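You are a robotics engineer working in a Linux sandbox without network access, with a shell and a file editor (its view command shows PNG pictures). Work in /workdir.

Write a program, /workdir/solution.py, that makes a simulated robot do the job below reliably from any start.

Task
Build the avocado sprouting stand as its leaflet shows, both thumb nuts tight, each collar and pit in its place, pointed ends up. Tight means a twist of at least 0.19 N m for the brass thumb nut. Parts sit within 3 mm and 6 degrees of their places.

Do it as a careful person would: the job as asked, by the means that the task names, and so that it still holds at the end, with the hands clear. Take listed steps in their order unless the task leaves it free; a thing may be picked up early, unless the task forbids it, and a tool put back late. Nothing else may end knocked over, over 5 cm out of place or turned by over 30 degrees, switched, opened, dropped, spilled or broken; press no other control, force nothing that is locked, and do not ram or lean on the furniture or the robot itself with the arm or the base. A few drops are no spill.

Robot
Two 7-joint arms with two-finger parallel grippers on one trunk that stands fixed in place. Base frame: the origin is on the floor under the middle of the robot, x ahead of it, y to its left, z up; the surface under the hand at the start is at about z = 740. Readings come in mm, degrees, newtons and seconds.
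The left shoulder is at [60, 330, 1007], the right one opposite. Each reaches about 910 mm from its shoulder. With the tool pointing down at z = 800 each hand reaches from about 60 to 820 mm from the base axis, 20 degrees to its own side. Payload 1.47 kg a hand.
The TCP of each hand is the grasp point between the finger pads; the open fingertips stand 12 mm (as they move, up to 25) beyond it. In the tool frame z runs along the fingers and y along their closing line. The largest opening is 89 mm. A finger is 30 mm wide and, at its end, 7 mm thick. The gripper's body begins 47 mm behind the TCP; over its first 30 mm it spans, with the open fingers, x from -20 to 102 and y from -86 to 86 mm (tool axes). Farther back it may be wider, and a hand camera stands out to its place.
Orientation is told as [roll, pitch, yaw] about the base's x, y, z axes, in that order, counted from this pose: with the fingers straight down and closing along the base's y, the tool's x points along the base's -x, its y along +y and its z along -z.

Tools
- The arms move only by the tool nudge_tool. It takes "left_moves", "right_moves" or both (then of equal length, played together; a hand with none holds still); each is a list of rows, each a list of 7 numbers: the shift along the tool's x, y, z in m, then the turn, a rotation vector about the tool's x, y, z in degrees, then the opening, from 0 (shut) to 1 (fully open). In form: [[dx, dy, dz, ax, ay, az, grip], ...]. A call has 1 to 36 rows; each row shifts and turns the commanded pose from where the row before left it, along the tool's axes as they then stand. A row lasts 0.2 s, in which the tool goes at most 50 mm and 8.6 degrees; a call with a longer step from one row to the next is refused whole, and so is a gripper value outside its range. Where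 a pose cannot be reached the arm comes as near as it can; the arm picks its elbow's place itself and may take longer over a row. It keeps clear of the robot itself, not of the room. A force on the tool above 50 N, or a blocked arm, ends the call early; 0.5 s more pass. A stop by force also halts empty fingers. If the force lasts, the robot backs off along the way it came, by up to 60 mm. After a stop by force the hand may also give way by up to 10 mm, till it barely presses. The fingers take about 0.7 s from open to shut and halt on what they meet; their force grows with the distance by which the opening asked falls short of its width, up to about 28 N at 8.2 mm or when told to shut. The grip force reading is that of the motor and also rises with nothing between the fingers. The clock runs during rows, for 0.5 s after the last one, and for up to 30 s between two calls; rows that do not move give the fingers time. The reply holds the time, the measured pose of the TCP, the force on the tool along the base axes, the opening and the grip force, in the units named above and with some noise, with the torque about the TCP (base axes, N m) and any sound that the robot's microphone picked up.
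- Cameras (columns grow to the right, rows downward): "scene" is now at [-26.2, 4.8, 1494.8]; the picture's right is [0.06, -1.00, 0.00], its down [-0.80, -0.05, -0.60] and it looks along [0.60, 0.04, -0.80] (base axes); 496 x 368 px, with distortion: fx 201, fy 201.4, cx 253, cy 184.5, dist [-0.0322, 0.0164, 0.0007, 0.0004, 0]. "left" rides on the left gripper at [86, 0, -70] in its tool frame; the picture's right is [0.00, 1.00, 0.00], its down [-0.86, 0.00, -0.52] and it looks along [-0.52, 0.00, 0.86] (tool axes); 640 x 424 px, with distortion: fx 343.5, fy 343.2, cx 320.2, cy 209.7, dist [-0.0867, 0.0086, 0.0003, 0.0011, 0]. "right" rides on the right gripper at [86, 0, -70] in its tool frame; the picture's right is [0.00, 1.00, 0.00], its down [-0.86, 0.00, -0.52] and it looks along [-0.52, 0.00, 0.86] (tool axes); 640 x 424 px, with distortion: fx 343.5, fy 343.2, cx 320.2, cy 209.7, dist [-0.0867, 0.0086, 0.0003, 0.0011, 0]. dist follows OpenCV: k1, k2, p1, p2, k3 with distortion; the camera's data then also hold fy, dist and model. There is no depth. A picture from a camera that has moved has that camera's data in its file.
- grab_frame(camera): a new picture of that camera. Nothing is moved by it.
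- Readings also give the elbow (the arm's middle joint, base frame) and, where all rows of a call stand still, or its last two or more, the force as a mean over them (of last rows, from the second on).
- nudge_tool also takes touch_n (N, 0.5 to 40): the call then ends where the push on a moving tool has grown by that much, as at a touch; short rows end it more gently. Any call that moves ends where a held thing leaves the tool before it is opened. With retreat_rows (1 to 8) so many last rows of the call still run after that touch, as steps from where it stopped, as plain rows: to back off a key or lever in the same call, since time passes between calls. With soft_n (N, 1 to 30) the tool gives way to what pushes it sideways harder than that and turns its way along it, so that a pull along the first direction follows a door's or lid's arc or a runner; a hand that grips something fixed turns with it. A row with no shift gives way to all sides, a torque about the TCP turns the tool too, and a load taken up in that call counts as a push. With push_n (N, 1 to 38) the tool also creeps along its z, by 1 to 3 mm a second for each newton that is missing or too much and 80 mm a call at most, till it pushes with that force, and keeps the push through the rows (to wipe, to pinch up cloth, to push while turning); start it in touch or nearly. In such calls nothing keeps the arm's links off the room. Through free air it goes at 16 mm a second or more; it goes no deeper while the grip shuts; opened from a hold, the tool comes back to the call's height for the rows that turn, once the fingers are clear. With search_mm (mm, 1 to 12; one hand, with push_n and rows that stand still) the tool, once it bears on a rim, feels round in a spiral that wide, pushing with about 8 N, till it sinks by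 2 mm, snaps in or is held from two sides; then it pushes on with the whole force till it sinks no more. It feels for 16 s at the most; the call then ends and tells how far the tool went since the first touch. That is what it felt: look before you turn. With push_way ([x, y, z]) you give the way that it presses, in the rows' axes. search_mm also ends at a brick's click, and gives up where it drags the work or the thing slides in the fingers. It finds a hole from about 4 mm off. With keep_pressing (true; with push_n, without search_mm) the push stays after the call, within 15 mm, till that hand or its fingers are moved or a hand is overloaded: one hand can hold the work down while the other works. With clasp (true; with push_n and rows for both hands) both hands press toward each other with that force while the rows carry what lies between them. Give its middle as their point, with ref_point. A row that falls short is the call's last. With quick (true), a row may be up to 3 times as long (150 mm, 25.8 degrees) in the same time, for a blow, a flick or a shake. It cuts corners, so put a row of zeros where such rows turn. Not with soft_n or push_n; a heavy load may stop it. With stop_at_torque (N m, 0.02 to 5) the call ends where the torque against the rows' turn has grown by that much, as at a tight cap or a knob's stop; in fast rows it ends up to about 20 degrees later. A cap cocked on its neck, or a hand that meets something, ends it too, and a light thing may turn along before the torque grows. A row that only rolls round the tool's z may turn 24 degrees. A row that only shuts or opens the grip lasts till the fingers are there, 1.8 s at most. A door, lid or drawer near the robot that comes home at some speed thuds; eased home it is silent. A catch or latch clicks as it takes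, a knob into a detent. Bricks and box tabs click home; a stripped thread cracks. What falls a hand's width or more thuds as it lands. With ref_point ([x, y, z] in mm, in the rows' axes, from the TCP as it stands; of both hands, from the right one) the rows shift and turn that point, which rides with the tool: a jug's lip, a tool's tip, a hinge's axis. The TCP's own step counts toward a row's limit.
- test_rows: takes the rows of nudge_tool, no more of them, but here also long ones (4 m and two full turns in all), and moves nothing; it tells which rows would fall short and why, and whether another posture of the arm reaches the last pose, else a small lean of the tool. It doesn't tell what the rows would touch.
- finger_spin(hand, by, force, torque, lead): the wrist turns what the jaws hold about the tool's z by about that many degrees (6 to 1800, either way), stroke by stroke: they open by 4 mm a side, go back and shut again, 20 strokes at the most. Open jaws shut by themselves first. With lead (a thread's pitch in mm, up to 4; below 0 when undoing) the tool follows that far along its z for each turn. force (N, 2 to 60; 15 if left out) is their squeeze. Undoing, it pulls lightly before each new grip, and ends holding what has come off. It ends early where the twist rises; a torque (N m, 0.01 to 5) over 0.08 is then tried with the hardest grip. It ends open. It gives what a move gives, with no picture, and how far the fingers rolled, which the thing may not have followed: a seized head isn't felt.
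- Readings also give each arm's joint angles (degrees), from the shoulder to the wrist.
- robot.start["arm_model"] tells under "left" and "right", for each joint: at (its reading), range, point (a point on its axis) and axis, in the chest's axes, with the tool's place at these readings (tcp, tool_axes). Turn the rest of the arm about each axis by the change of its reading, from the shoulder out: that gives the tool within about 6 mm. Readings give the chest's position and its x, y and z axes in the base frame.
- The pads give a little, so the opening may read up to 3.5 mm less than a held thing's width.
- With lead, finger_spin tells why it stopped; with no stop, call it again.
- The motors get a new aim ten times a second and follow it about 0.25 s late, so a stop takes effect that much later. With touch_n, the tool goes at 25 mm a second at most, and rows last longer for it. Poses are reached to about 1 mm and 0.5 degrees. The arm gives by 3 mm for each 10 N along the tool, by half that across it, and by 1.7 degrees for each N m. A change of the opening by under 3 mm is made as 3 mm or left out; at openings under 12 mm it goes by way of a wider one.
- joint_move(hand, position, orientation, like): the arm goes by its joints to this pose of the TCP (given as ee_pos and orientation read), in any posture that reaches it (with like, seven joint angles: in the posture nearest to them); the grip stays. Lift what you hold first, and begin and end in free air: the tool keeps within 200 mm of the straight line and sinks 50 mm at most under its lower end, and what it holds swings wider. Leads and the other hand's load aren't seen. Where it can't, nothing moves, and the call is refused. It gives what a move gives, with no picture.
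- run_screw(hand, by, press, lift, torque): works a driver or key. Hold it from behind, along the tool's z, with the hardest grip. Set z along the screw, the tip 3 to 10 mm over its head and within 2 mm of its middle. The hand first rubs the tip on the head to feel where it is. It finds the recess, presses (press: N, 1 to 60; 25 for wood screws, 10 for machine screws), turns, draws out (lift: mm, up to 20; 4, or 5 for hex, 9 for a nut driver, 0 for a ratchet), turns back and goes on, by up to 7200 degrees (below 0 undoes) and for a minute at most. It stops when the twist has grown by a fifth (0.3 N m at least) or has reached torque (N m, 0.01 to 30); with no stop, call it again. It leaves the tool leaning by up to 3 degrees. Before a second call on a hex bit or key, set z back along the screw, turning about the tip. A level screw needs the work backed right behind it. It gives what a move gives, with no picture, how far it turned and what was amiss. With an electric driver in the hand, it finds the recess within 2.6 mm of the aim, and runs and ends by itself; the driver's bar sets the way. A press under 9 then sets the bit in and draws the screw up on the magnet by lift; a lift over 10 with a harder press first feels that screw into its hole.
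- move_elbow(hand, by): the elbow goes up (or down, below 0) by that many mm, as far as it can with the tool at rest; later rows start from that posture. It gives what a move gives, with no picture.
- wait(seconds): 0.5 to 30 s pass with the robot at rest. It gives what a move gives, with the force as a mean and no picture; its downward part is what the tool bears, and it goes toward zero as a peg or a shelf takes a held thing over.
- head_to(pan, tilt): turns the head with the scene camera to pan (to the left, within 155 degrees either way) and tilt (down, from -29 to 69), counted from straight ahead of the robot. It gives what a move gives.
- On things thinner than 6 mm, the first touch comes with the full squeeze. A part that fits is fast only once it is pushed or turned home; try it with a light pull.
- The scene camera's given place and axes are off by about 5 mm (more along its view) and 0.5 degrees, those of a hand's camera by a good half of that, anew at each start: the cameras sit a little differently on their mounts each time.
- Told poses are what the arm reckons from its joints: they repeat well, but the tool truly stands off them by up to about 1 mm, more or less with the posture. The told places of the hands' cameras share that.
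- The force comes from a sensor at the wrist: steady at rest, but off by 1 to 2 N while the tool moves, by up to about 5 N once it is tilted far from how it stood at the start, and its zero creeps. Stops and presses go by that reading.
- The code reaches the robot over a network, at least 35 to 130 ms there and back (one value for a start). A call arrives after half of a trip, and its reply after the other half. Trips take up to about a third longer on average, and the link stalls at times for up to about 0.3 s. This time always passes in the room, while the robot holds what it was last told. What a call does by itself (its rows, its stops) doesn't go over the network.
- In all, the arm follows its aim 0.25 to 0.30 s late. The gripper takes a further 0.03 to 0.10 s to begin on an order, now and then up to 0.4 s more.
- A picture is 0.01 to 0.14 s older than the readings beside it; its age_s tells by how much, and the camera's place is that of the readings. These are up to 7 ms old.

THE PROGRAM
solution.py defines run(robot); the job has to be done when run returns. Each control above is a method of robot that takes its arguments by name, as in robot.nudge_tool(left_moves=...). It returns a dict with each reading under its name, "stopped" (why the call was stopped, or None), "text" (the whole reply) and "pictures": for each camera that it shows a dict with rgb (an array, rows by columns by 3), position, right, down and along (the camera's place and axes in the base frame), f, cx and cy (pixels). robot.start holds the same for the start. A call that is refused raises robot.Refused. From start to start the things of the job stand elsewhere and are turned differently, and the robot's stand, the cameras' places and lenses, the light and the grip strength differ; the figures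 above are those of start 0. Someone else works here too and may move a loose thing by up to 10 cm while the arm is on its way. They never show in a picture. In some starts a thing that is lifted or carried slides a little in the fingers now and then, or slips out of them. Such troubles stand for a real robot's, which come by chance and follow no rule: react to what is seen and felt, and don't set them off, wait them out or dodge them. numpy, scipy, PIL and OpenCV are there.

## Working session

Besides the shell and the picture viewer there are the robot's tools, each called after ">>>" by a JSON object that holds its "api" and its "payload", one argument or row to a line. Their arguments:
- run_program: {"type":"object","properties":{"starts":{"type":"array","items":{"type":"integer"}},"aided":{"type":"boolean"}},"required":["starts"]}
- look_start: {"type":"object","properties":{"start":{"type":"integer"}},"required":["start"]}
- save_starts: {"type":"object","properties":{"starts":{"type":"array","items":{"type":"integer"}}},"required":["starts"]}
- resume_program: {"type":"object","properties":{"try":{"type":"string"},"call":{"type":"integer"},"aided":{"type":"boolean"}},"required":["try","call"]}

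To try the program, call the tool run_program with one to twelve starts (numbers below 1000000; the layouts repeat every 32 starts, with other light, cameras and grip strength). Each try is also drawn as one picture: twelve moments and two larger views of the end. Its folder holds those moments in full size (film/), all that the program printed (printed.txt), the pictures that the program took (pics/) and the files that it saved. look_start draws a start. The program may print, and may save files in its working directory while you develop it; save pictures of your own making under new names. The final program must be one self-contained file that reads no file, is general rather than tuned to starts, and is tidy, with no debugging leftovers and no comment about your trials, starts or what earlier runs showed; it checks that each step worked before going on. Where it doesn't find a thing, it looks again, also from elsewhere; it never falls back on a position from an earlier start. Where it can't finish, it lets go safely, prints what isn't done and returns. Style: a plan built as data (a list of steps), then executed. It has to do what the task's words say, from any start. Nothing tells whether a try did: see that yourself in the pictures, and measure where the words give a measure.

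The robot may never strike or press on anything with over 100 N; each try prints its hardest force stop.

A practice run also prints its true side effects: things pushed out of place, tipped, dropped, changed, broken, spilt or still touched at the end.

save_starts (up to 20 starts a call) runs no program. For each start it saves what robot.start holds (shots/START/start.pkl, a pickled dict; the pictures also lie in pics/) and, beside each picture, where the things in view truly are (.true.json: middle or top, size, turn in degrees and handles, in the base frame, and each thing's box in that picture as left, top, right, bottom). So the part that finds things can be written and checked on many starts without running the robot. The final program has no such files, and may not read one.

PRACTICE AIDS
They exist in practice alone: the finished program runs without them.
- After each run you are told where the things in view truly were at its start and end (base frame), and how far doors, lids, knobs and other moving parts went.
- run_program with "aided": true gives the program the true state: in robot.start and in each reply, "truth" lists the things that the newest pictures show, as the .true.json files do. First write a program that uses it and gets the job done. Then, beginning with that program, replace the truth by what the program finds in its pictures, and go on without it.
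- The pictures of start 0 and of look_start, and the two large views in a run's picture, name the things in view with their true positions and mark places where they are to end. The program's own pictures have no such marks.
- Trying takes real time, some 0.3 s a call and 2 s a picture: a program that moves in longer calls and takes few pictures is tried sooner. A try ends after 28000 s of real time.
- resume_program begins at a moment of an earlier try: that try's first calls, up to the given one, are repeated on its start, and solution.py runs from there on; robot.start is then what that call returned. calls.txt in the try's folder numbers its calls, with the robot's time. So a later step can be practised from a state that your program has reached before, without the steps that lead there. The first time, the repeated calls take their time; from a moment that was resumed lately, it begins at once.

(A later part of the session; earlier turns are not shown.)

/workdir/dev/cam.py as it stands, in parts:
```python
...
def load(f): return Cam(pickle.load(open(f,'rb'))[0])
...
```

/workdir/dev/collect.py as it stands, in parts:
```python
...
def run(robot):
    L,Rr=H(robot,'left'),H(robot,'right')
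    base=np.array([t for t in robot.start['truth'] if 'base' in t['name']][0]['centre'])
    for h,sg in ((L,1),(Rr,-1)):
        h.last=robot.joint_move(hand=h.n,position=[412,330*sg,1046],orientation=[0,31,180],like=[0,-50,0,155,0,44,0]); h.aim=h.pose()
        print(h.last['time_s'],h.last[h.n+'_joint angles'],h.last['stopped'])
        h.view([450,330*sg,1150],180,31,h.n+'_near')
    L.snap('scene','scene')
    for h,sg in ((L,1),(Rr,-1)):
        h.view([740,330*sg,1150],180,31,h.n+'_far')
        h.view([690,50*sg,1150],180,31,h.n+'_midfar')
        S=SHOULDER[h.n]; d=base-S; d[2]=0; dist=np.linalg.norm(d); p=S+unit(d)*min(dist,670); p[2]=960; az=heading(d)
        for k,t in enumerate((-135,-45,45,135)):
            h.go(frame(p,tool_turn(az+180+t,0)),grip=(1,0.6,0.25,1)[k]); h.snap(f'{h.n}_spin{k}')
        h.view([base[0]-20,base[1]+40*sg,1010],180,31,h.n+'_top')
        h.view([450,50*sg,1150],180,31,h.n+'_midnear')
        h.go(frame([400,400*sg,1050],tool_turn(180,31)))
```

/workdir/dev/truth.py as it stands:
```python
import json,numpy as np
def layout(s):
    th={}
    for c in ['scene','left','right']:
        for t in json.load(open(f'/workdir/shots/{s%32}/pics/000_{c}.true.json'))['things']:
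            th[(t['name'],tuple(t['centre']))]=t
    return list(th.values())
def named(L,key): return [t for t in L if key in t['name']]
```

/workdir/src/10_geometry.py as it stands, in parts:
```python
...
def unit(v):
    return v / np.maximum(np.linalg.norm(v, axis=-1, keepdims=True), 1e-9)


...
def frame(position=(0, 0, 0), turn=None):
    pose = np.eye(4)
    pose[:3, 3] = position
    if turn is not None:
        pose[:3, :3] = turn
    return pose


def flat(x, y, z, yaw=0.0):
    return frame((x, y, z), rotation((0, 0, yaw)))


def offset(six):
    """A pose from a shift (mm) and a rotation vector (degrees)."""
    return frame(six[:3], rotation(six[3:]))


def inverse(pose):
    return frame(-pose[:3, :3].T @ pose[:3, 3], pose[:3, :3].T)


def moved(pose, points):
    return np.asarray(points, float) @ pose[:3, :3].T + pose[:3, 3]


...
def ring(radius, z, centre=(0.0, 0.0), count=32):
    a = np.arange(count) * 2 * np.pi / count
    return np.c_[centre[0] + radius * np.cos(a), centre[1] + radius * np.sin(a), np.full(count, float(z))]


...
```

>>> {"api": "run_program", "payload": {
  "starts": [34,35,39,41,42,48,50,55],
  "aided": true
}}

```text
start 34: the program ran to its end; ended at 64 s after 41 calls; force stops 0; side effects: none; picture: runs/008_start34/film.png
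truly, at the start (base frame, mm): sprouting stand base middle [649.0, -10.0, 751.0], turned -89.0 degrees; stand post middle [522.0, 237.0, 791.0], turned -99.0 degrees; stand post middle [513.0, 182.0, 791.0], turned -99.0 degrees; vase rail middle [442.0, -61.0, 755.0], turned -58.0 degrees; glass vase middle [599.0, 292.0, 790.0], turned -170.0 degrees; white pit collar middle [484.0, -372.0, 749.0], turned -95.0 degrees; bare avocado pit middle [725.0, -290.0, 809.0], turned -97.0 degrees; glass vase middle [402.0, 127.0, 790.0], turned 54.0 degrees; teal pit collar middle [565.0, -316.0, 749.0], turned 146.0 degrees; sprouted avocado pit middle [718.0, -350.0, 807.0], turned -97.0 degrees; glass vase middle [785.0, 279.0, 790.0], turned -165.0 degrees; yellow pit collar middle [745.0, -149.0, 749.0], turned 92.0 degrees; leafy avocado pit middle [499.0, -266.0, 758.0], turned 141.0 degrees; bamboo stake middle [714.0, -385.0, 852.0], turned -97.0 degrees; brass thumb nut middle [339.0, 282.0, 748.0], turned 26.0 degrees; brass thumb nut middle [591.0, 221.0, 748.0], turned -116.0 degrees
truly, at the end (base frame, mm): sprouting stand base middle [649.0, -10.0, 751.0], turned -89.0 degrees; stand post middle [522.0, 237.0, 791.0], turned -99.0 degrees; stand post middle [513.0, 182.0, 791.0], turned -99.0 degrees; vase rail middle [442.0, -61.0, 755.0], turned -58.0 degrees; glass vase middle [599.0, 292.0, 790.0], turned -170.0 degrees; white pit collar middle [484.0, -372.0, 749.0], turned -95.0 degrees; bare avocado pit middle [725.0, -290.0, 809.0], turned -97.0 degrees; glass vase middle [402.0, 127.0, 790.0], turned 54.0 degrees; teal pit collar middle [565.0, -316.0, 749.0], turned 146.0 degrees; sprouted avocado pit middle [718.0, -350.0, 807.0], turned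 -97.0 degrees; glass vase middle [785.0, 279.0, 790.0], turned -165.0 degrees; yellow pit collar middle [745.0, -149.0, 749.0], turned 92.0 degrees; leafy avocado pit middle [499.0, -266.0, 758.0], turned 141.0 degrees; bamboo stake middle [714.0, -385.0, 852.0], turned -97.0 degrees; brass thumb nut middle [339.0, 282.0, 748.0], turned 26.0 degrees; brass thumb nut middle [591.0, 221.0, 748.0], turned -116.0 degrees
3.7 [-0.1, -50.2, 0.0, 155.6, 0.1, 43.6, -0.1] None
8.6 [-0.6, -50.0, 0.5, 155.4, 0.7, 43.8, -0.6] None

start 35: the program ran to its end; ended at 69 s after 41 calls; force stops 0; side effects: none; picture: runs/008_start35/film.png
truly, at the start (base frame, mm): sprouting stand base middle [646.0, 90.0, 751.0], turned -90.0 degrees; stand post middle [543.0, 379.0, 791.0], turned -90.0 degrees; stand post middle [544.0, 323.0, 791.0], turned -90.0 degrees; vase rail middle [479.0, 47.0, 759.0], turned 103.0 degrees; glass vase middle [676.0, 319.0, 790.0], turned 26.0 degrees; white pit collar middle [610.0, -276.0, 749.0], turned 22.0 degrees; bare avocado pit middle [714.0, -165.0, 809.0], turned -82.0 degrees; glass vase middle [751.0, 291.0, 790.0], turned -86.0 degrees; teal pit collar middle [629.0, -187.0, 749.0], turned 179.0 degrees; sprouted avocado pit middle [723.0, -224.0, 807.0], turned -82.0 degrees; glass vase middle [752.0, 417.0, 790.0], turned -106.0 degrees; yellow pit collar middle [490.0, -159.0, 749.0], turned -57.0 degrees; leafy avocado pit middle [728.0, 155.0, 764.0], turned 69.0 degrees; bamboo stake middle [728.0, -259.0, 852.0], turned -82.0 degrees; brass thumb nut middle [373.0, 402.0, 748.0], turned 57.0 degrees; brass thumb nut middle [351.0, 293.0, 748.0], turned 144.0 degrees
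truly, at the end (base frame, mm): sprouting stand base middle [646.0, 90.0, 751.0], turned -90.0 degrees; stand post middle [543.0, 379.0, 791.0], turned -90.0 degrees; stand post middle [544.0, 323.0, 791.0], turned -90.0 degrees; vase rail middle [479.0, 47.0, 759.0], turned 103.0 degrees; glass vase middle [676.0, 319.0, 790.0], turned 26.0 degrees; white pit collar middle [610.0, -276.0, 749.0], turned 22.0 degrees; bare avocado pit middle [714.0, -165.0, 809.0], turned -82.0 degrees; glass vase middle [751.0, 291.0, 790.0], turned -86.0 degrees; teal pit collar middle [629.0, -187.0, 749.0], turned 179.0 degrees; sprouted avocado pit middle [723.0, -224.0, 807.0], turned -82.0 degrees; glass vase middle [752.0, 417.0, 790.0], turned -106.0 degrees; yellow pit collar middle [490.0, -159.0, 749.0], turned -57.0 degrees; leafy avocado pit middle [728.0, 155.0, 764.0], turned 69.0 degrees; bamboo stake middle [728.0, -259.0, 852.0], turned -82.0 degrees; brass thumb nut middle [373.0, 402.0, 748.0], turned 57.0 degrees; brass thumb nut middle [351.0, 293.0, 748.0], turned 144.0 degrees
3.7 [0.5, -50.1, -0.4, 155.5, -0.7, 43.6, 0.6] None
8.6 [0.2, -50.2, -0.1, 155.7, -0.5, 43.3, 0.6] None
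short right [ 652.  -50. 1046.] [180.  31.   0.] [-1.3 -1.7 -1.6] None [24.6, 14.9, 5.2, 95.8, -23.0, 43.7, 42.1]
short right [ 400. -400. 1050.] [180.  31.   0.] [ 0.6  1.2 -2.4] None [30.3, -62.8, -34.1, 151.8, -38.9, 57.3, 17.9]

start 39: the program ran to its end; ended at 63 s after 41 calls; force stops 0; side effects: none; picture: runs/008_start39/film.png
truly, at the start (base frame, mm): sprouting stand base middle [630.0, -124.0, 751.0], turned -90.0 degrees; stand post middle [483.0, 153.0, 791.0], turned -61.0 degrees; stand post middle [511.0, 104.0, 791.0], turned -61.0 degrees; vase rail middle [439.0, -265.0, 759.0], turned -76.0 degrees; glass vase middle [721.0, -132.0, 790.0], turned -54.0 degrees; white pit collar middle [526.0, -456.0, 749.0], turned 1.0 degrees; bare avocado pit middle [715.0, -392.0, 809.0], turned -100.0 degrees; glass vase middle [632.0, 194.0, 790.0], turned -179.0 degrees; teal pit collar middle [411.0, -205.0, 749.0], turned 172.0 degrees; sprouted avocado pit middle [706.0, -451.0, 807.0], turned -100.0 degrees; glass vase middle [680.0, 72.0, 790.0], turned -4.0 degrees; yellow pit collar middle [565.0, -335.0, 749.0], turned 145.0 degrees; leafy avocado pit middle [788.0, -446.0, 755.0], turned 10.0 degrees; bamboo stake middle [700.0, -486.0, 852.0], turned -100.0 degrees; brass thumb nut middle [589.0, 307.0, 748.0], turned -73.0 degrees; brass thumb nut middle [483.0, 262.0, 748.0], turned -96.0 degrees
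truly, at the end (base frame, mm): sprouting stand base middle [630.0, -124.0, 751.0], turned -90.0 degrees; stand post middle [483.0, 153.0, 791.0], turned -61.0 degrees; stand post middle [511.0, 104.0, 791.0], turned -61.0 degrees; vase rail middle [439.0, -265.0, 759.0], turned -76.0 degrees; glass vase middle [721.0, -132.0, 790.0], turned -54.0 degrees; white pit collar middle [526.0, -456.0, 749.0], turned 1.0 degrees; bare avocado pit middle [715.0, -392.0, 809.0], turned -100.0 degrees; glass vase middle [632.0, 194.0, 790.0], turned -179.0 degrees; teal pit collar middle [411.0, -205.0, 749.0], turned 172.0 degrees; sprouted avocado pit middle [706.0, -451.0, 807.0], turned -100.0 degrees; glass vase middle [680.0, 72.0, 790.0], turned -4.0 degrees; yellow pit collar middle [565.0, -335.0, 749.0], turned 145.0 degrees; leafy avocado pit middle [788.0, -446.0, 755.0], turned 10.0 degrees; bamboo stake middle [700.0, -486.0, 852.0], turned -100.0 degrees; brass thumb nut middle [589.0, 307.0, 748.0], turned -73.0 degrees; brass thumb nut middle [483.0, 262.0, 748.0], turned -96.0 degrees
3.6 [0.0, -50.2, 0.0, 155.7, 0.0, 43.4, -0.1] None
8.2 [0.6, -49.8, -0.5, 155.4, -0.7, 43.7, 0.6] None

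start 41: the program ran to its end; ended at 64 s after 41 calls; force stops 0; side effects: none; picture: runs/008_start41/film.png
truly, at the start (base frame, mm): sprouting stand base middle [646.0, 40.0, 751.0], turned -90.0 degrees; stand post middle [469.0, 294.0, 791.0], turned -70.0 degrees; stand post middle [488.0, 242.0, 791.0], turned -70.0 degrees; vase rail middle [424.0, -16.0, 762.0], turned 165.0 degrees; glass vase middle [378.0, 265.0, 790.0], turned 177.0 degrees; white pit collar middle [481.0, -289.0, 749.0], turned -137.0 degrees; bare avocado pit middle [747.0, -236.0, 809.0], turned -90.0 degrees; glass vase middle [672.0, 264.0, 790.0], turned 50.0 degrees; teal pit collar middle [614.0, -165.0, 749.0], turned 2.0 degrees; sprouted avocado pit middle [747.0, -296.0, 807.0], turned -90.0 degrees; glass vase middle [739.0, 33.0, 790.0], turned 140.0 degrees; yellow pit collar middle [380.0, 45.0, 749.0], turned 118.0 degrees; leafy avocado pit middle [686.0, -237.0, 758.0], turned -161.0 degrees; bamboo stake middle [747.0, -332.0, 852.0], turned -90.0 degrees; brass thumb nut middle [562.0, 271.0, 748.0], turned -29.0 degrees; brass thumb nut middle [720.0, 354.0, 748.0], turned -77.0 degrees
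truly, at the end (base frame, mm): sprouting stand base middle [646.0, 40.0, 751.0], turned -90.0 degrees; stand post middle [469.0, 294.0, 791.0], turned -70.0 degrees; stand post middle [488.0, 242.0, 791.0], turned -70.0 degrees; vase rail middle [424.0, -16.0, 762.0], turned 165.0 degrees; glass vase middle [378.0, 265.0, 790.0], turned 177.0 degrees; white pit collar middle [481.0, -289.0, 749.0], turned -137.0 degrees; bare avocado pit middle [747.0, -236.0, 809.0], turned -90.0 degrees; glass vase middle [672.0, 264.0, 790.0], turned 50.0 degrees; teal pit collar middle [614.0, -165.0, 749.0], turned 2.0 degrees; sprouted avocado pit middle [747.0, -296.0, 807.0], turned -90.0 degrees; glass vase middle [739.0, 33.0, 790.0], turned 140.0 degrees; yellow pit collar middle [380.0, 45.0, 749.0], turned 118.0 degrees; leafy avocado pit middle [686.0, -237.0, 758.0], turned -161.0 degrees; bamboo stake middle [747.0, -332.0, 852.0], turned -90.0 degrees; brass thumb nut middle [562.0, 271.0, 748.0], turned -29.0 degrees; brass thumb nut middle [720.0, 354.0, 748.0], turned -77.0 degrees
3.8 [-0.4, -50.1, 0.4, 155.6, 0.3, 43.4, -0.3] None
8.8 [0.2, -50.1, -0.1, 155.5, -0.5, 43.7, 0.5] None
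short right [627.  28. 960.] [77.  0.  0.] [-0.5  0.8 -2.4] None [33.4, 44.6, -2.1, 53.3, 1.6, 81.9, 134.3]

start 42: the program ran to its end; ended at 63 s after 41 calls; force stops 0; side effects: none; picture: runs/008_start42/film.png
truly, at the start (base frame, mm): sprouting stand base middle [646.0, 40.0, 751.0], turned -90.0 degrees; stand post middle [455.0, 294.0, 791.0], turned -95.0 degrees; stand post middle [450.0, 238.0, 791.0], turned -95.0 degrees; vase rail middle [431.0, -124.0, 762.0], turned -179.0 degrees; glass vase middle [738.0, 81.0, 790.0], turned -119.0 degrees; white pit collar middle [530.0, -267.0, 749.0], turned 147.0 degrees; bare avocado pit middle [732.0, -213.0, 809.0], turned -88.0 degrees; glass vase middle [440.0, 72.0, 790.0], turned -29.0 degrees; teal pit collar middle [867.0, -312.0, 749.0], turned 82.0 degrees; sprouted avocado pit middle [734.0, -273.0, 807.0], turned -88.0 degrees; glass vase middle [627.0, 274.0, 790.0], turned 154.0 degrees; yellow pit collar middle [405.0, -114.0, 749.0], turned 41.0 degrees; leafy avocado pit middle [938.0, -174.0, 761.0], turned -53.0 degrees; bamboo stake middle [736.0, -309.0, 852.0], turned -88.0 degrees; brass thumb nut middle [349.0, 380.0, 748.0], turned -51.0 degrees; post holder middle [452.0, 266.0, 750.0], turned -95.0 degrees
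truly, at the end (base frame, mm): sprouting stand base middle [646.0, 40.0, 751.0], turned -90.0 degrees; stand post middle [455.0, 294.0, 791.0], turned -95.0 degrees; stand post middle [450.0, 238.0, 791.0], turned -95.0 degrees; vase rail middle [431.0, -124.0, 762.0], turned -179.0 degrees; glass vase middle [738.0, 81.0, 790.0], turned -119.0 degrees; white pit collar middle [530.0, -267.0, 749.0], turned 147.0 degrees; bare avocado pit middle [732.0, -213.0, 809.0], turned -88.0 degrees; glass vase middle [440.0, 72.0, 790.0], turned -29.0 degrees; teal pit collar middle [867.0, -312.0, 749.0], turned 82.0 degrees; sprouted avocado pit middle [734.0, -273.0, 807.0], turned -88.0 degrees; glass vase middle [627.0, 274.0, 790.0], turned 154.0 degrees; yellow pit collar middle [405.0, -114.0, 749.0], turned 41.0 degrees; leafy avocado pit middle [938.0, -174.0, 761.0], turned -53.0 degrees; bamboo stake middle [736.0, -309.0, 852.0], turned -88.0 degrees; brass thumb nut middle [704.0, 366.0, 748.0], turned -102.0 degrees; brass thumb nut middle [349.0, 380.0, 748.0], turned -51.0 degrees
3.8 [-0.6, -50.1, 0.6, 155.6, 0.7, 43.5, -0.4] None
8.5 [0.5, -50.0, -0.4, 155.5, -0.6, 43.6, 0.5] None

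start 48: the program ran to its end; ended at 64 s after 41 calls; force stops 0; side effects: none; picture: runs/008_start48/film.png
truly, at the start (base frame, mm): sprouting stand base middle [646.0, -110.0, 751.0], turned -90.0 degrees; stand post middle [412.0, 40.0, 791.0], turned -77.0 degrees; stand post middle [425.0, -15.0, 791.0], turned -77.0 degrees; vase rail middle [558.0, -135.0, 759.0], turned 89.0 degrees; glass vase middle [737.0, -26.0, 790.0], turned 47.0 degrees; white pit collar middle [522.0, -411.0, 749.0], turned 15.0 degrees; bare avocado pit middle [717.0, -385.0, 809.0], turned -86.0 degrees; glass vase middle [625.0, 86.0, 790.0], turned 86.0 degrees; teal pit collar middle [615.0, -367.0, 749.0], turned 16.0 degrees; sprouted avocado pit middle [721.0, -445.0, 807.0], turned -86.0 degrees; glass vase middle [706.0, 110.0, 790.0], turned -169.0 degrees; yellow pit collar middle [345.0, -210.0, 749.0], turned -169.0 degrees; leafy avocado pit middle [817.0, -417.0, 755.0], turned -154.0 degrees; bamboo stake middle [723.0, -481.0, 852.0], turned -86.0 degrees; brass thumb nut middle [338.0, 173.0, 748.0], turned 102.0 degrees; brass thumb nut middle [638.0, 175.0, 748.0], turned -150.0 degrees
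truly, at the end (base frame, mm): sprouting stand base middle [646.0, -110.0, 751.0], turned -90.0 degrees; stand post middle [412.0, 40.0, 791.0], turned -77.0 degrees; stand post middle [425.0, -15.0, 791.0], turned -77.0 degrees; vase rail middle [558.0, -135.0, 759.0], turned 89.0 degrees; glass vase middle [737.0, -26.0, 790.0], turned 47.0 degrees; white pit collar middle [522.0, -411.0, 749.0], turned 15.0 degrees; bare avocado pit middle [717.0, -385.0, 809.0], turned -86.0 degrees; glass vase middle [625.0, 86.0, 790.0], turned 86.0 degrees; teal pit collar middle [615.0, -367.0, 749.0], turned 16.0 degrees; sprouted avocado pit middle [721.0, -445.0, 807.0], turned -86.0 degrees; glass vase middle [706.0, 110.0, 790.0], turned -169.0 degrees; yellow pit collar middle [345.0, -210.0, 749.0], turned -169.0 degrees; leafy avocado pit middle [817.0, -417.0, 755.0], turned -154.0 degrees; bamboo stake middle [723.0, -481.0, 852.0], turned -86.0 degrees; brass thumb nut middle [338.0, 173.0, 748.0], turned 102.0 degrees; brass thumb nut middle [638.0, 175.0, 748.0], turned -150.0 degrees
3.8 [0.1, -50.2, 0.0, 155.7, 0.0, 43.3, 0.1] None
8.7 [0.1, -50.0, -0.1, 155.5, -0.1, 43.6, -0.1] None

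start 50: the program ran to its end; ended at 65 s after 41 calls; force stops 0; side effects: none; picture: runs/008_start50/film.png
truly, at the start (base frame, mm): sprouting stand base middle [653.0, -33.0, 751.0], turned 86.0 degrees; stand post middle [574.0, 257.0, 791.0], turned -86.0 degrees; stand post middle [578.0, 201.0, 791.0], turned -86.0 degrees; vase rail middle [513.0, -292.0, 762.0], turned 97.0 degrees; glass vase middle [679.0, 214.0, 790.0], turned -45.0 degrees; white pit collar middle [527.0, -387.0, 749.0], turned 175.0 degrees; bare avocado pit middle [728.0, -337.0, 809.0], turned -88.0 degrees; glass vase middle [751.0, -26.0, 790.0], turned 111.0 degrees; teal pit collar middle [496.0, -293.0, 749.0], turned 127.0 degrees; sprouted avocado pit middle [731.0, -397.0, 807.0], turned -88.0 degrees; glass vase middle [384.0, 47.0, 790.0], turned -72.0 degrees; yellow pit collar middle [814.0, -396.0, 749.0], turned 39.0 degrees; leafy avocado pit middle [640.0, -326.0, 755.0], turned -174.0 degrees; bamboo stake middle [732.0, -433.0, 852.0], turned -88.0 degrees; brass thumb nut middle [451.0, 99.0, 748.0], turned -31.0 degrees; brass thumb nut middle [453.0, -18.0, 748.0], turned 119.0 degrees
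truly, at the end (base frame, mm): sprouting stand base middle [653.0, -33.0, 751.0], turned 86.0 degrees; stand post middle [574.0, 257.0, 791.0], turned -86.0 degrees; stand post middle [578.0, 201.0, 791.0], turned -86.0 degrees; vase rail middle [513.0, -292.0, 762.0], turned 97.0 degrees; glass vase middle [679.0, 214.0, 790.0], turned -45.0 degrees; white pit collar middle [527.0, -387.0, 749.0], turned 175.0 degrees; bare avocado pit middle [728.0, -337.0, 809.0], turned -88.0 degrees; glass vase middle [751.0, -26.0, 790.0], turned 111.0 degrees; teal pit collar middle [496.0, -293.0, 749.0], turned 127.0 degrees; sprouted avocado pit middle [731.0, -397.0, 807.0], turned -88.0 degrees; glass vase middle [384.0, 47.0, 790.0], turned -72.0 degrees; yellow pit collar middle [814.0, -396.0, 749.0], turned 39.0 degrees; leafy avocado pit middle [640.0, -326.0, 755.0], turned -174.0 degrees; bamboo stake middle [732.0, -433.0, 852.0], turned -88.0 degrees; brass thumb nut middle [451.0, 99.0, 748.0], turned -31.0 degrees; brass thumb nut middle [453.0, -18.0, 748.0], turned 119.0 degrees
3.5 [-0.2, -50.1, 0.2, 155.6, 0.2, 43.4, -0.2] None
8.4 [0.4, -50.1, -0.4, 155.6, -0.5, 43.4, 0.1] None

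start 55: the program ran to its end; ended at 65 s after 41 calls; force stops 0; side effects: none; picture: runs/008_start55/film.png
truly, at the start (base frame, mm): sprouting stand base middle [636.0, 91.0, 751.0], turned -91.0 degrees; stand post middle [416.0, 262.0, 791.0], turned -94.0 degrees; stand post middle [412.0, 206.0, 791.0], turned -94.0 degrees; vase rail middle [511.0, -198.0, 757.0], turned 155.0 degrees; glass vase middle [737.0, 134.0, 790.0], turned -134.0 degrees; white pit collar middle [586.0, -191.0, 749.0], turned -80.0 degrees; bare avocado pit middle [728.0, -198.0, 809.0], turned -97.0 degrees; glass vase middle [563.0, 482.0, 790.0], turned 79.0 degrees; teal pit collar middle [734.0, 48.0, 749.0], turned 107.0 degrees; sprouted avocado pit middle [720.0, -257.0, 807.0], turned -97.0 degrees; glass vase middle [748.0, 337.0, 790.0], turned 42.0 degrees; yellow pit collar middle [521.0, -117.0, 749.0], turned -80.0 degrees; leafy avocado pit middle [561.0, -92.0, 757.0], turned 79.0 degrees; bamboo stake middle [716.0, -293.0, 852.0], turned -97.0 degrees; brass thumb nut middle [408.0, 367.0, 748.0], turned -93.0 degrees; brass thumb nut middle [565.0, 274.0, 748.0], turned 26.0 degrees
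truly, at the end (base frame, mm): sprouting stand base middle [636.0, 91.0, 751.0], turned -91.0 degrees; stand post middle [416.0, 262.0, 791.0], turned -94.0 degrees; stand post middle [412.0, 206.0, 791.0], turned -94.0 degrees; vase rail middle [511.0, -198.0, 757.0], turned 155.0 degrees; glass vase middle [737.0, 134.0, 790.0], turned -134.0 degrees; white pit collar middle [586.0, -191.0, 749.0], turned -80.0 degrees; bare avocado pit middle [728.0, -198.0, 809.0], turned -97.0 degrees; glass vase middle [563.0, 482.0, 790.0], turned 79.0 degrees; teal pit collar middle [734.0, 48.0, 749.0], turned 107.0 degrees; sprouted avocado pit middle [720.0, -257.0, 807.0], turned -97.0 degrees; glass vase middle [748.0, 337.0, 790.0], turned 42.0 degrees; yellow pit collar middle [521.0, -117.0, 749.0], turned -80.0 degrees; leafy avocado pit middle [561.0, -92.0, 757.0], turned 79.0 degrees; bamboo stake middle [716.0, -293.0, 852.0], turned -97.0 degrees; brass thumb nut middle [408.0, 367.0, 748.0], turned -93.0 degrees; brass thumb nut middle [565.0, 274.0, 748.0], turned 26.0 degrees
3.8 [-0.1, -50.2, -0.1, 155.8, 0.2, 43.3, -0.2] None
8.5 [0.2, -50.1, -0.2, 155.7, -0.4, 43.2, 0.3] None
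```

```bash
cd /workdir; ls runs; cat runs/008*/printed.txt | cut -c1-150
```

```text
002_start1
004_start1
005_start1
006_start1
007_start33
007_start34
008_start34
008_start35
008_start39
008_start41
008_start42
008_start48
008_start50
008_start55
3.7 [-0.1, -50.2, 0.0, 155.6, 0.1, 43.6, -0.1] None
8.6 [-0.6, -50.0, 0.5, 155.4, 0.7, 43.8, -0.6] None
3.7 [0.5, -50.1, -0.4, 155.5, -0.7, 43.6, 0.6] None
8.6 [0.2, -50.2, -0.1, 155.7, -0.5, 43.3, 0.6] None
short right [ 652.  -50. 1046.] [180.  31.   0.] [-1.3 -1.7 -1.6] None [24.6, 14.9, 5.2, 95.8, -23.0, 43.7, 42.1]
short right [ 400. -400. 1050.] [180.  31.   0.] [ 0.6  1.2 -2.4] None [30.3, -62.8, -34.1, 151.8, -38.9, 57.3, 17.9]
3.6 [0.0, -50.2, 0.0, 155.7, 0.0, 43.4, -0.1] None
8.2 [0.6, -49.8, -0.5, 155.4, -0.7, 43.7, 0.6] None
3.8 [-0.4, -50.1, 0.4, 155.6, 0.3, 43.4, -0.3] None
8.8 [0.2, -50.1, -0.1, 155.5, -0.5, 43.7, 0.5] None
short right [627.  28. 960.] [77.  0.  0.] [-0.5  0.8 -2.4] None [33.4, 44.6, -2.1, 53.3, 1.6, 81.9, 134.3]
3.8 [-0.6, -50.1, 0.6, 155.6, 0.7, 43.5, -0.4] None
8.5 [0.5, -50.0, -0.4, 155.5, -0.6, 43.6, 0.5] None
3.8 [0.1, -50.2, 0.0, 155.7, 0.0, 43.3, 0.1] None
8.7 [0.1, -50.0, -0.1, 155.5, -0.1, 43.6, -0.1] None
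3.5 [-0.2, -50.1, 0.2, 155.6, 0.2, 43.4, -0.2] None
8.4 [0.4, -50.1, -0.4, 155.6, -0.5, 43.4, 0.1] None
3.8 [-0.1, -50.2, -0.1, 155.8, 0.2, 43.3, -0.2] None
8.5 [0.2, -50.1, -0.2, 155.7, -0.4, 43.2, 0.3] None
```

```bash
cd /workdir
cat > src/20_picture.py <<'E'
# ---------------------------------------------------------------- pictures and edge fitting


class Picture:
    """One camera frame; its pose follows the latest calibration of the camera's mount."""

    def __init__(self, data, mount, tool=None, opening=0.0):
        self.rgb = np.asarray(data["rgb"])
        u, _, vt = np.linalg.svd(np.array([data["right"], data["down"], data["along"]], float).T)
        self.told = frame(data["position"], u @ vt)
        self.focal = np.array([data["f"], data.get("fy", data["f"])], float)
        self.centre = np.array([data["cx"], data["cy"]], float)
        self.distortion = np.array(data.get("dist", np.zeros(5)), float)
        self.mount, self.tool, self.opening = mount, tool, opening
        self.smooth = cv2.GaussianBlur(self.rgb.astype(np.float32), (0, 0), 0.6)
        self.cache = {}

    @property
    def pose(self):
        return self.told @ offset(self.mount)

    @property
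    def eye(self):
        return self.pose[:3, 3]

    def pixels(self, points, pose=None):
        pose = self.pose if pose is None else pose
        q = (np.asarray(points, float) - pose[:3, 3]) @ pose[:3, :3]
        depth = np.maximum(q[..., 2], 1.0)
        x, y = q[..., 0] / depth, q[..., 1] / depth
        k1, k2, p1, p2, k3 = self.distortion
        r2 = np.minimum(x * x + y * y, 3.0)
        gain = 1 + r2 * (k1 + r2 * (k2 + r2 * k3))
        bent = np.stack([x * gain + 2 * p1 * x * y + p2 * (r2 + 2 * x * x),
                         y * gain + p1 * (r2 + 2 * y * y) + 2 * p2 * x * y], -1)
        return bent * self.focal + self.centre

    def rays(self, pixels):
        pixels = np.asarray(pixels, float)
        plain = cv2.undistortPointsIter(((pixels - self.centre) / self.focal).reshape(-1, 1, 2), np.eye(3),
                                        self.distortion, None, None, (3, 30, 1e-7)).reshape(-1, 2)
        return unit(np.c_[plain, np.ones(len(plain))] @ self.pose[:3, :3].T).reshape(pixels.shape[:-1] + (3,))

    def on_level(self, pixels, z):
        rays = self.rays(pixels)
        return self.eye + rays * ((z - self.eye[2]) / np.minimum(rays[..., 2], -0.02))[..., None]

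    def sample(self, image, pixels, outside=0.0):
        pixels = np.clip(pixels, -1e4, 1e4).astype(np.float32)
        grid = pixels if pixels.ndim == 3 else pixels.reshape(1, -1, 2)
        values = cv2.remap(image, grid[..., 0], grid[..., 1], cv2.INTER_LINEAR, borderValue=outside)
        return values.reshape(pixels.shape[:-1] + image.shape[2:])

    def cover(self, pieces, grow=0):
        """The mask of what convex pieces, given by their corner points, cover."""
        mask = np.zeros(self.rgb.shape[:2], np.uint8)
        pose = self.pose
        for points in pieces:
            points = points[(points - pose[:3, 3]) @ pose[:3, 2] > 12]
            if len(points) > 2:
                corners = np.clip(self.pixels(points, pose), -3000, 3000) * 16
                cv2.fillConvexPoly(mask, cv2.convexHull(corners.astype(np.int32)), 1, shift=4)
        return cv2.dilate(mask, np.ones((2 * grow + 1,) * 2, np.uint8)) > 0

    @property
    def clear(self):
        """1 where neither the fingers nor the picture's border are in the way."""
        if "clear" not in self.cache:
            mask = np.zeros(self.rgb.shape[:2], np.float32)
            mask[3:-3, 3:-3] = 1
            if self.tool is not None:
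                mask[self.cover([moved(self.tool, p) for p in finger_pieces(self.opening)], 4)] = 0
            self.cache["clear"] = mask
        return self.cache["clear"]

    def layer(self, name):
        if name not in self.cache:
            self.cache[name] = LAYERS[name](self).astype(np.float32)
        return self.cache[name]


class Edges:
    """Points on a model's edges (in its own frame), their directions, and the layer that is high to their left."""

    def __init__(self, points, tangents, layer):
        self.points, self.tangents, self.layer = points, tangents, layer


def loop_edges(corners, layer, spacing=2.0, trim=0.0, inward=True):
    """Edges along a closed loop that runs anticlockwise as the camera sees it."""
    corners = corners if inward else corners[::-1]
    points, tangents = [], []
    for a, b in zip(corners, np.roll(corners, -1, 0)):
        length = np.linalg.norm(b - a)
        if length > 2 * trim + 1e-6:
            count = max(1, int((length - 2 * trim) / spacing))
            along = trim + (np.arange(count) + 0.5) / count * (length - 2 * trim)
            points.append(a + np.outer(along / length, b - a))
            tangents.append(np.tile((b - a) / length, (count, 1)))
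    if not points:
        return Edges(np.zeros((0, 3)), np.zeros((0, 3)), layer)
    return Edges(np.vstack(points), np.vstack(tangents), layer)


def outline_edges(picture, pose, pieces, spacing=2.0):
    """The silhouette of a body made of convex pieces, each given as (corner points, layer)."""
    to_camera = inverse(picture.pose) @ pose

    def plain(points):
        q = moved(to_camera, points)
        return (1000 * q[:, :2] / np.maximum(q[:, 2:], 1.0)).astype(np.float32)

    hulls = [points[cv2.convexHull(plain(points), clockwise=True, returnPoints=False)[:, 0]] for points, _ in pieces]
    result = []
    for index, (hull, (_, layer)) in enumerate(zip(hulls, pieces)):
        if layer is None:
            continue
        edges = loop_edges(hull, layer, spacing)
        keep = np.ones(len(edges.points), bool)
        for other in hulls[:index] + hulls[index + 1:]:
            a = plain(other)
            along = unit(np.roll(a, -1, 0) - a)
            apart = plain(edges.points)[:, None] - a
            keep &= (along[:, 0] * apart[..., 1] - along[:, 1] * apart[..., 0]).max(1) > 5
        result.append(Edges(edges.points[keep], edges.tangents[keep], layer))
    return result


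class Matches:
    """Where a model's edge points were found in one picture."""

    def __init__(self, picture, pose, edge_sets, reach, clear=None):
        self.picture = picture
        clear = picture.clear if clear is None else clear
        steps = np.arange(-reach - 3.0, reach + 3.01, 0.5)
        found = [np.zeros((0, 8))]
        self.offered = 0
        for edges in edge_sets:
            if not len(edges.points):
                continue
            at = picture.pixels(moved(pose, edges.points))
            along = unit(picture.pixels(moved(pose, edges.points + 0.2 * edges.tangents)) - at)
            normal = np.c_[-along[:, 1], along[:, 0]]
            lines = at[:, None] + steps[:, None] * normal[:, None]
            free = picture.sample(clear, lines) > 0.99
            usable = ndimage.minimum_filter1d(free, 9, axis=1) & (np.abs(steps) <= reach)
            self.offered += int(usable[:, len(steps) // 2].sum())
            fall = -ndimage.gaussian_filter1d(picture.sample(picture.layer(edges.layer), lines), 2.0, 1, 1) * 7
            fall = np.where(usable, fall, 0)
            rows = np.arange(len(at))
            best = np.argmax(np.minimum(fall, 1.0 + 0.1 * fall) * (1 - 0.3 * (steps / reach) ** 2), 1)
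            strength = fall[rows, best]
            slope = np.linalg.norm(ndimage.gaussian_filter1d(picture.sample(picture.smooth, lines), 1.2, 1, 1), axis=2)
            near = np.abs(np.arange(len(steps)) - best[:, None]) <= 2
            peak = np.clip(np.argmax(slope * near, 1), 1, len(steps) - 2)
            before, top, after = (slope[rows, peak + k] for k in (-1, 0, 1))
            shift = steps[peak] + 0.5 * np.clip(0.5 * (after - before) / np.maximum(2 * top - before - after, 1e-6), -1, 1)
            weight = np.clip((strength - 0.1) / 0.4, 0, 1)
            found.append(np.c_[edges.points, at + shift[:, None] * normal, normal, weight][weight > 0])
        found = np.vstack(found)
        self.points, self.targets, self.normals, self.weights = found[:, :3], found[:, 3:5], found[:, 5:7], found[:, 7]

    def misses(self, pose, camera=None):
        return np.sum((self.picture.pixels(moved(pose, self.points), camera) - self.targets) * self.normals, 1)

    def residuals(self, pose, scale, camera=None):
        """Robust residuals: far misses count for little."""
        misses = self.misses(pose, camera)
        return np.sign(misses) * np.sqrt(self.weights * np.log1p((misses / scale) ** 2)) * scale

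    def support(self, pose):
        return float(np.sum((np.abs(self.misses(pose)) < 1.2) * np.minimum(2 * self.weights, 1)))


def fit_pose(pictures, edges_of, place, spread, reaches=(8, 4, 2), masks=None):
    """Fit place(x) to the pictures, with x expected within spread of zero. Gives the pose and the share of edges that agree."""
    spread = np.asarray(spread, float)
    x = np.zeros(len(spread))
    masks = masks or [None] * len(pictures)
    for reach in reaches:
        pose = place(x)
        matches = [Matches(p, pose, edges_of(p, pose), reach, m) for p, m in zip(pictures, masks)]
        scale = max(0.6, reach / 4)

        def residuals(y):
            trial = place(y)
            return np.concatenate([m.residuals(trial, scale) for m in matches] + [y / spread])

        x = least_squares(residuals, x, x_scale=spread, diff_step=None, max_nfev=12).x
    pose = place(x)
    return pose, sum(m.support(pose) for m in matches) / max(sum(m.offered for m in matches), 25)
E
cat > dev/t_colour.py <<'E'
import sys,glob,pickle,os
sys.path.insert(0,'/workdir/dev')
for f in ['00_head','10_geometry','20_picture']: exec(open(f'/workdir/src/{f}.py').read())
from truth import *
import collections
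S=collections.defaultdict(list)
for d in sorted(glob.glob('/workdir/runs/008_*'))+['/workdir/runs/007_start33']:
    s=int(d.split('start')[1]); L=layout(s)
    for f in glob.glob(d+'/*_*.pkl'):
        data,_,r=pickle.load(open(f,'rb')); p=Picture(data,np.zeros(6))
        lg=np.log(cv2.GaussianBlur(p.smooth,(0,0),1.2)+8); ch=np.dstack([lg[...,0]-lg[...,1],lg[...,2]-lg[...,1],lg[...,1]])
        v=ch[:250:4,::4].reshape(-1,3); v=v[(v[:,2]>np.log(50))&(v[:,2]<np.log(235))]
        H,xe,ye=np.histogram2d(v[:,0],v[:,1],bins=100,range=[[-.5,.5],[-.5,.5]]); H=cv2.GaussianBlur(H,(0,0),1.5); i,j=np.unravel_index(H.argmax(),H.shape)
        m=np.hypot(v[:,0]-xe[i]-.005,v[:,1]-ye[j]-.005)<0.04; ref=np.median(v[m],0); S['table'].append(ref)
        for t in L:
            T=flat(*t['centre'],t['yaw']); n=t['name']
            if 'base' in n: P=[(39,-20,11),(-39,20,11),(110,25,11),(-110,-25,11)]
            elif 'rail' in n: P=[(-39,0,4),(39,-10,4),(115,10,4)]
            elif 'collar' in n: P=ring(24,9,count=8)
            elif 'nut' in n: P=[(0,0,8)]
            elif 'leafy' in n: y=np.radians(t['yaw']); e=np.array([np.sin(y),-np.cos(y),0]); T=frame(t['centre']); P=[-20*e+[0,0,5]]
            elif 'pit' in n: P=[(0,0,0)]
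            elif 'post' in n: P=[(0,0,15)]
            elif 'glass' in n: P=[(0,0,0),(0,0,30)]
            else: continue
            for u in p.pixels(moved(T,P)):
                if 5<u[0]<635 and 5<u[1]<255: S[n].append(ch[int(u[1]),int(u[0])]-ref)
for n,v in S.items():
    v=np.array(v); print(f'{n:24s}',len(v),*[np.percentile(v[:,k],[3,15,50,85,97]).round(2) for k in range(3)])
E
python3 dev/t_colour.py
```

```text
table                    162 [-0.07 -0.06 -0.01  0.04  0.05] [-0.11 -0.1  -0.03  0.01  0.02] [4.87 4.91 5.01 5.09 5.14]
sprouting stand base     487 [0.2  0.22 0.25 0.27 0.29] [-0.24 -0.22 -0.19 -0.16 -0.14] [-0.61 -0.53 -0.42 -0.3  -0.23]
vase rail                136 [0.19 0.21 0.24 0.27 0.29] [-0.24 -0.22 -0.17 -0.14 -0.11] [-0.65 -0.61 -0.44 -0.31 -0.23]
stand post               62 [0.06 0.12 0.23 0.27 0.29] [-0.26 -0.23 -0.17 -0.08 -0.03] [-1.12 -0.97 -0.7  -0.39 -0.22]
glass vase               255 [-0.15 -0.14 -0.1  -0.05 -0.03] [-0.07 -0.06 -0.04 -0.03 -0.02] [-0.3  -0.23 -0.15 -0.04  0.1 ]
teal pit collar          390 [-0.95 -0.73 -0.57 -0.2   0.23] [-0.17 -0.04 -0.03 -0.02 -0.  ] [-0.62 -0.29 -0.08  0.01  0.17]
leafy avocado pit        47 [0.04 0.35 0.37 0.38 0.39] [-0.43 -0.4  -0.38 -0.35 -0.12] [-0.49 -0.4  -0.28 -0.18 -0.12]
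brass thumb nut          62 [0.01 0.14 0.27 0.29 0.3 ] [-1.1  -1.06 -1.01 -0.72 -0.18] [-0.45 -0.37 -0.23  0.27  0.43]
yellow pit collar        327 [0.06 0.16 0.2  0.23 0.26] [-1.57 -1.18 -0.91 -0.51 -0.13] [-0.48 -0.05  0.16  0.24  0.31]
white pit collar         231 [0.01 0.02 0.03 0.04 0.26] [-0.2  -0.05 -0.03 -0.02 -0.01] [-0.61  0.03  0.36  0.42  0.47]
bare avocado pit         23 [0.36 0.37 0.4  0.41 0.42] [-0.45 -0.43 -0.4  -0.39 -0.37] [-0.54 -0.46 -0.33 -0.18 -0.13]
sprouted avocado pit     19 [0.28 0.39 0.4  0.42 0.43] [-0.45 -0.44 -0.41 -0.4  -0.39] [-0.57 -0.52 -0.44 -0.31 -0.28]
```

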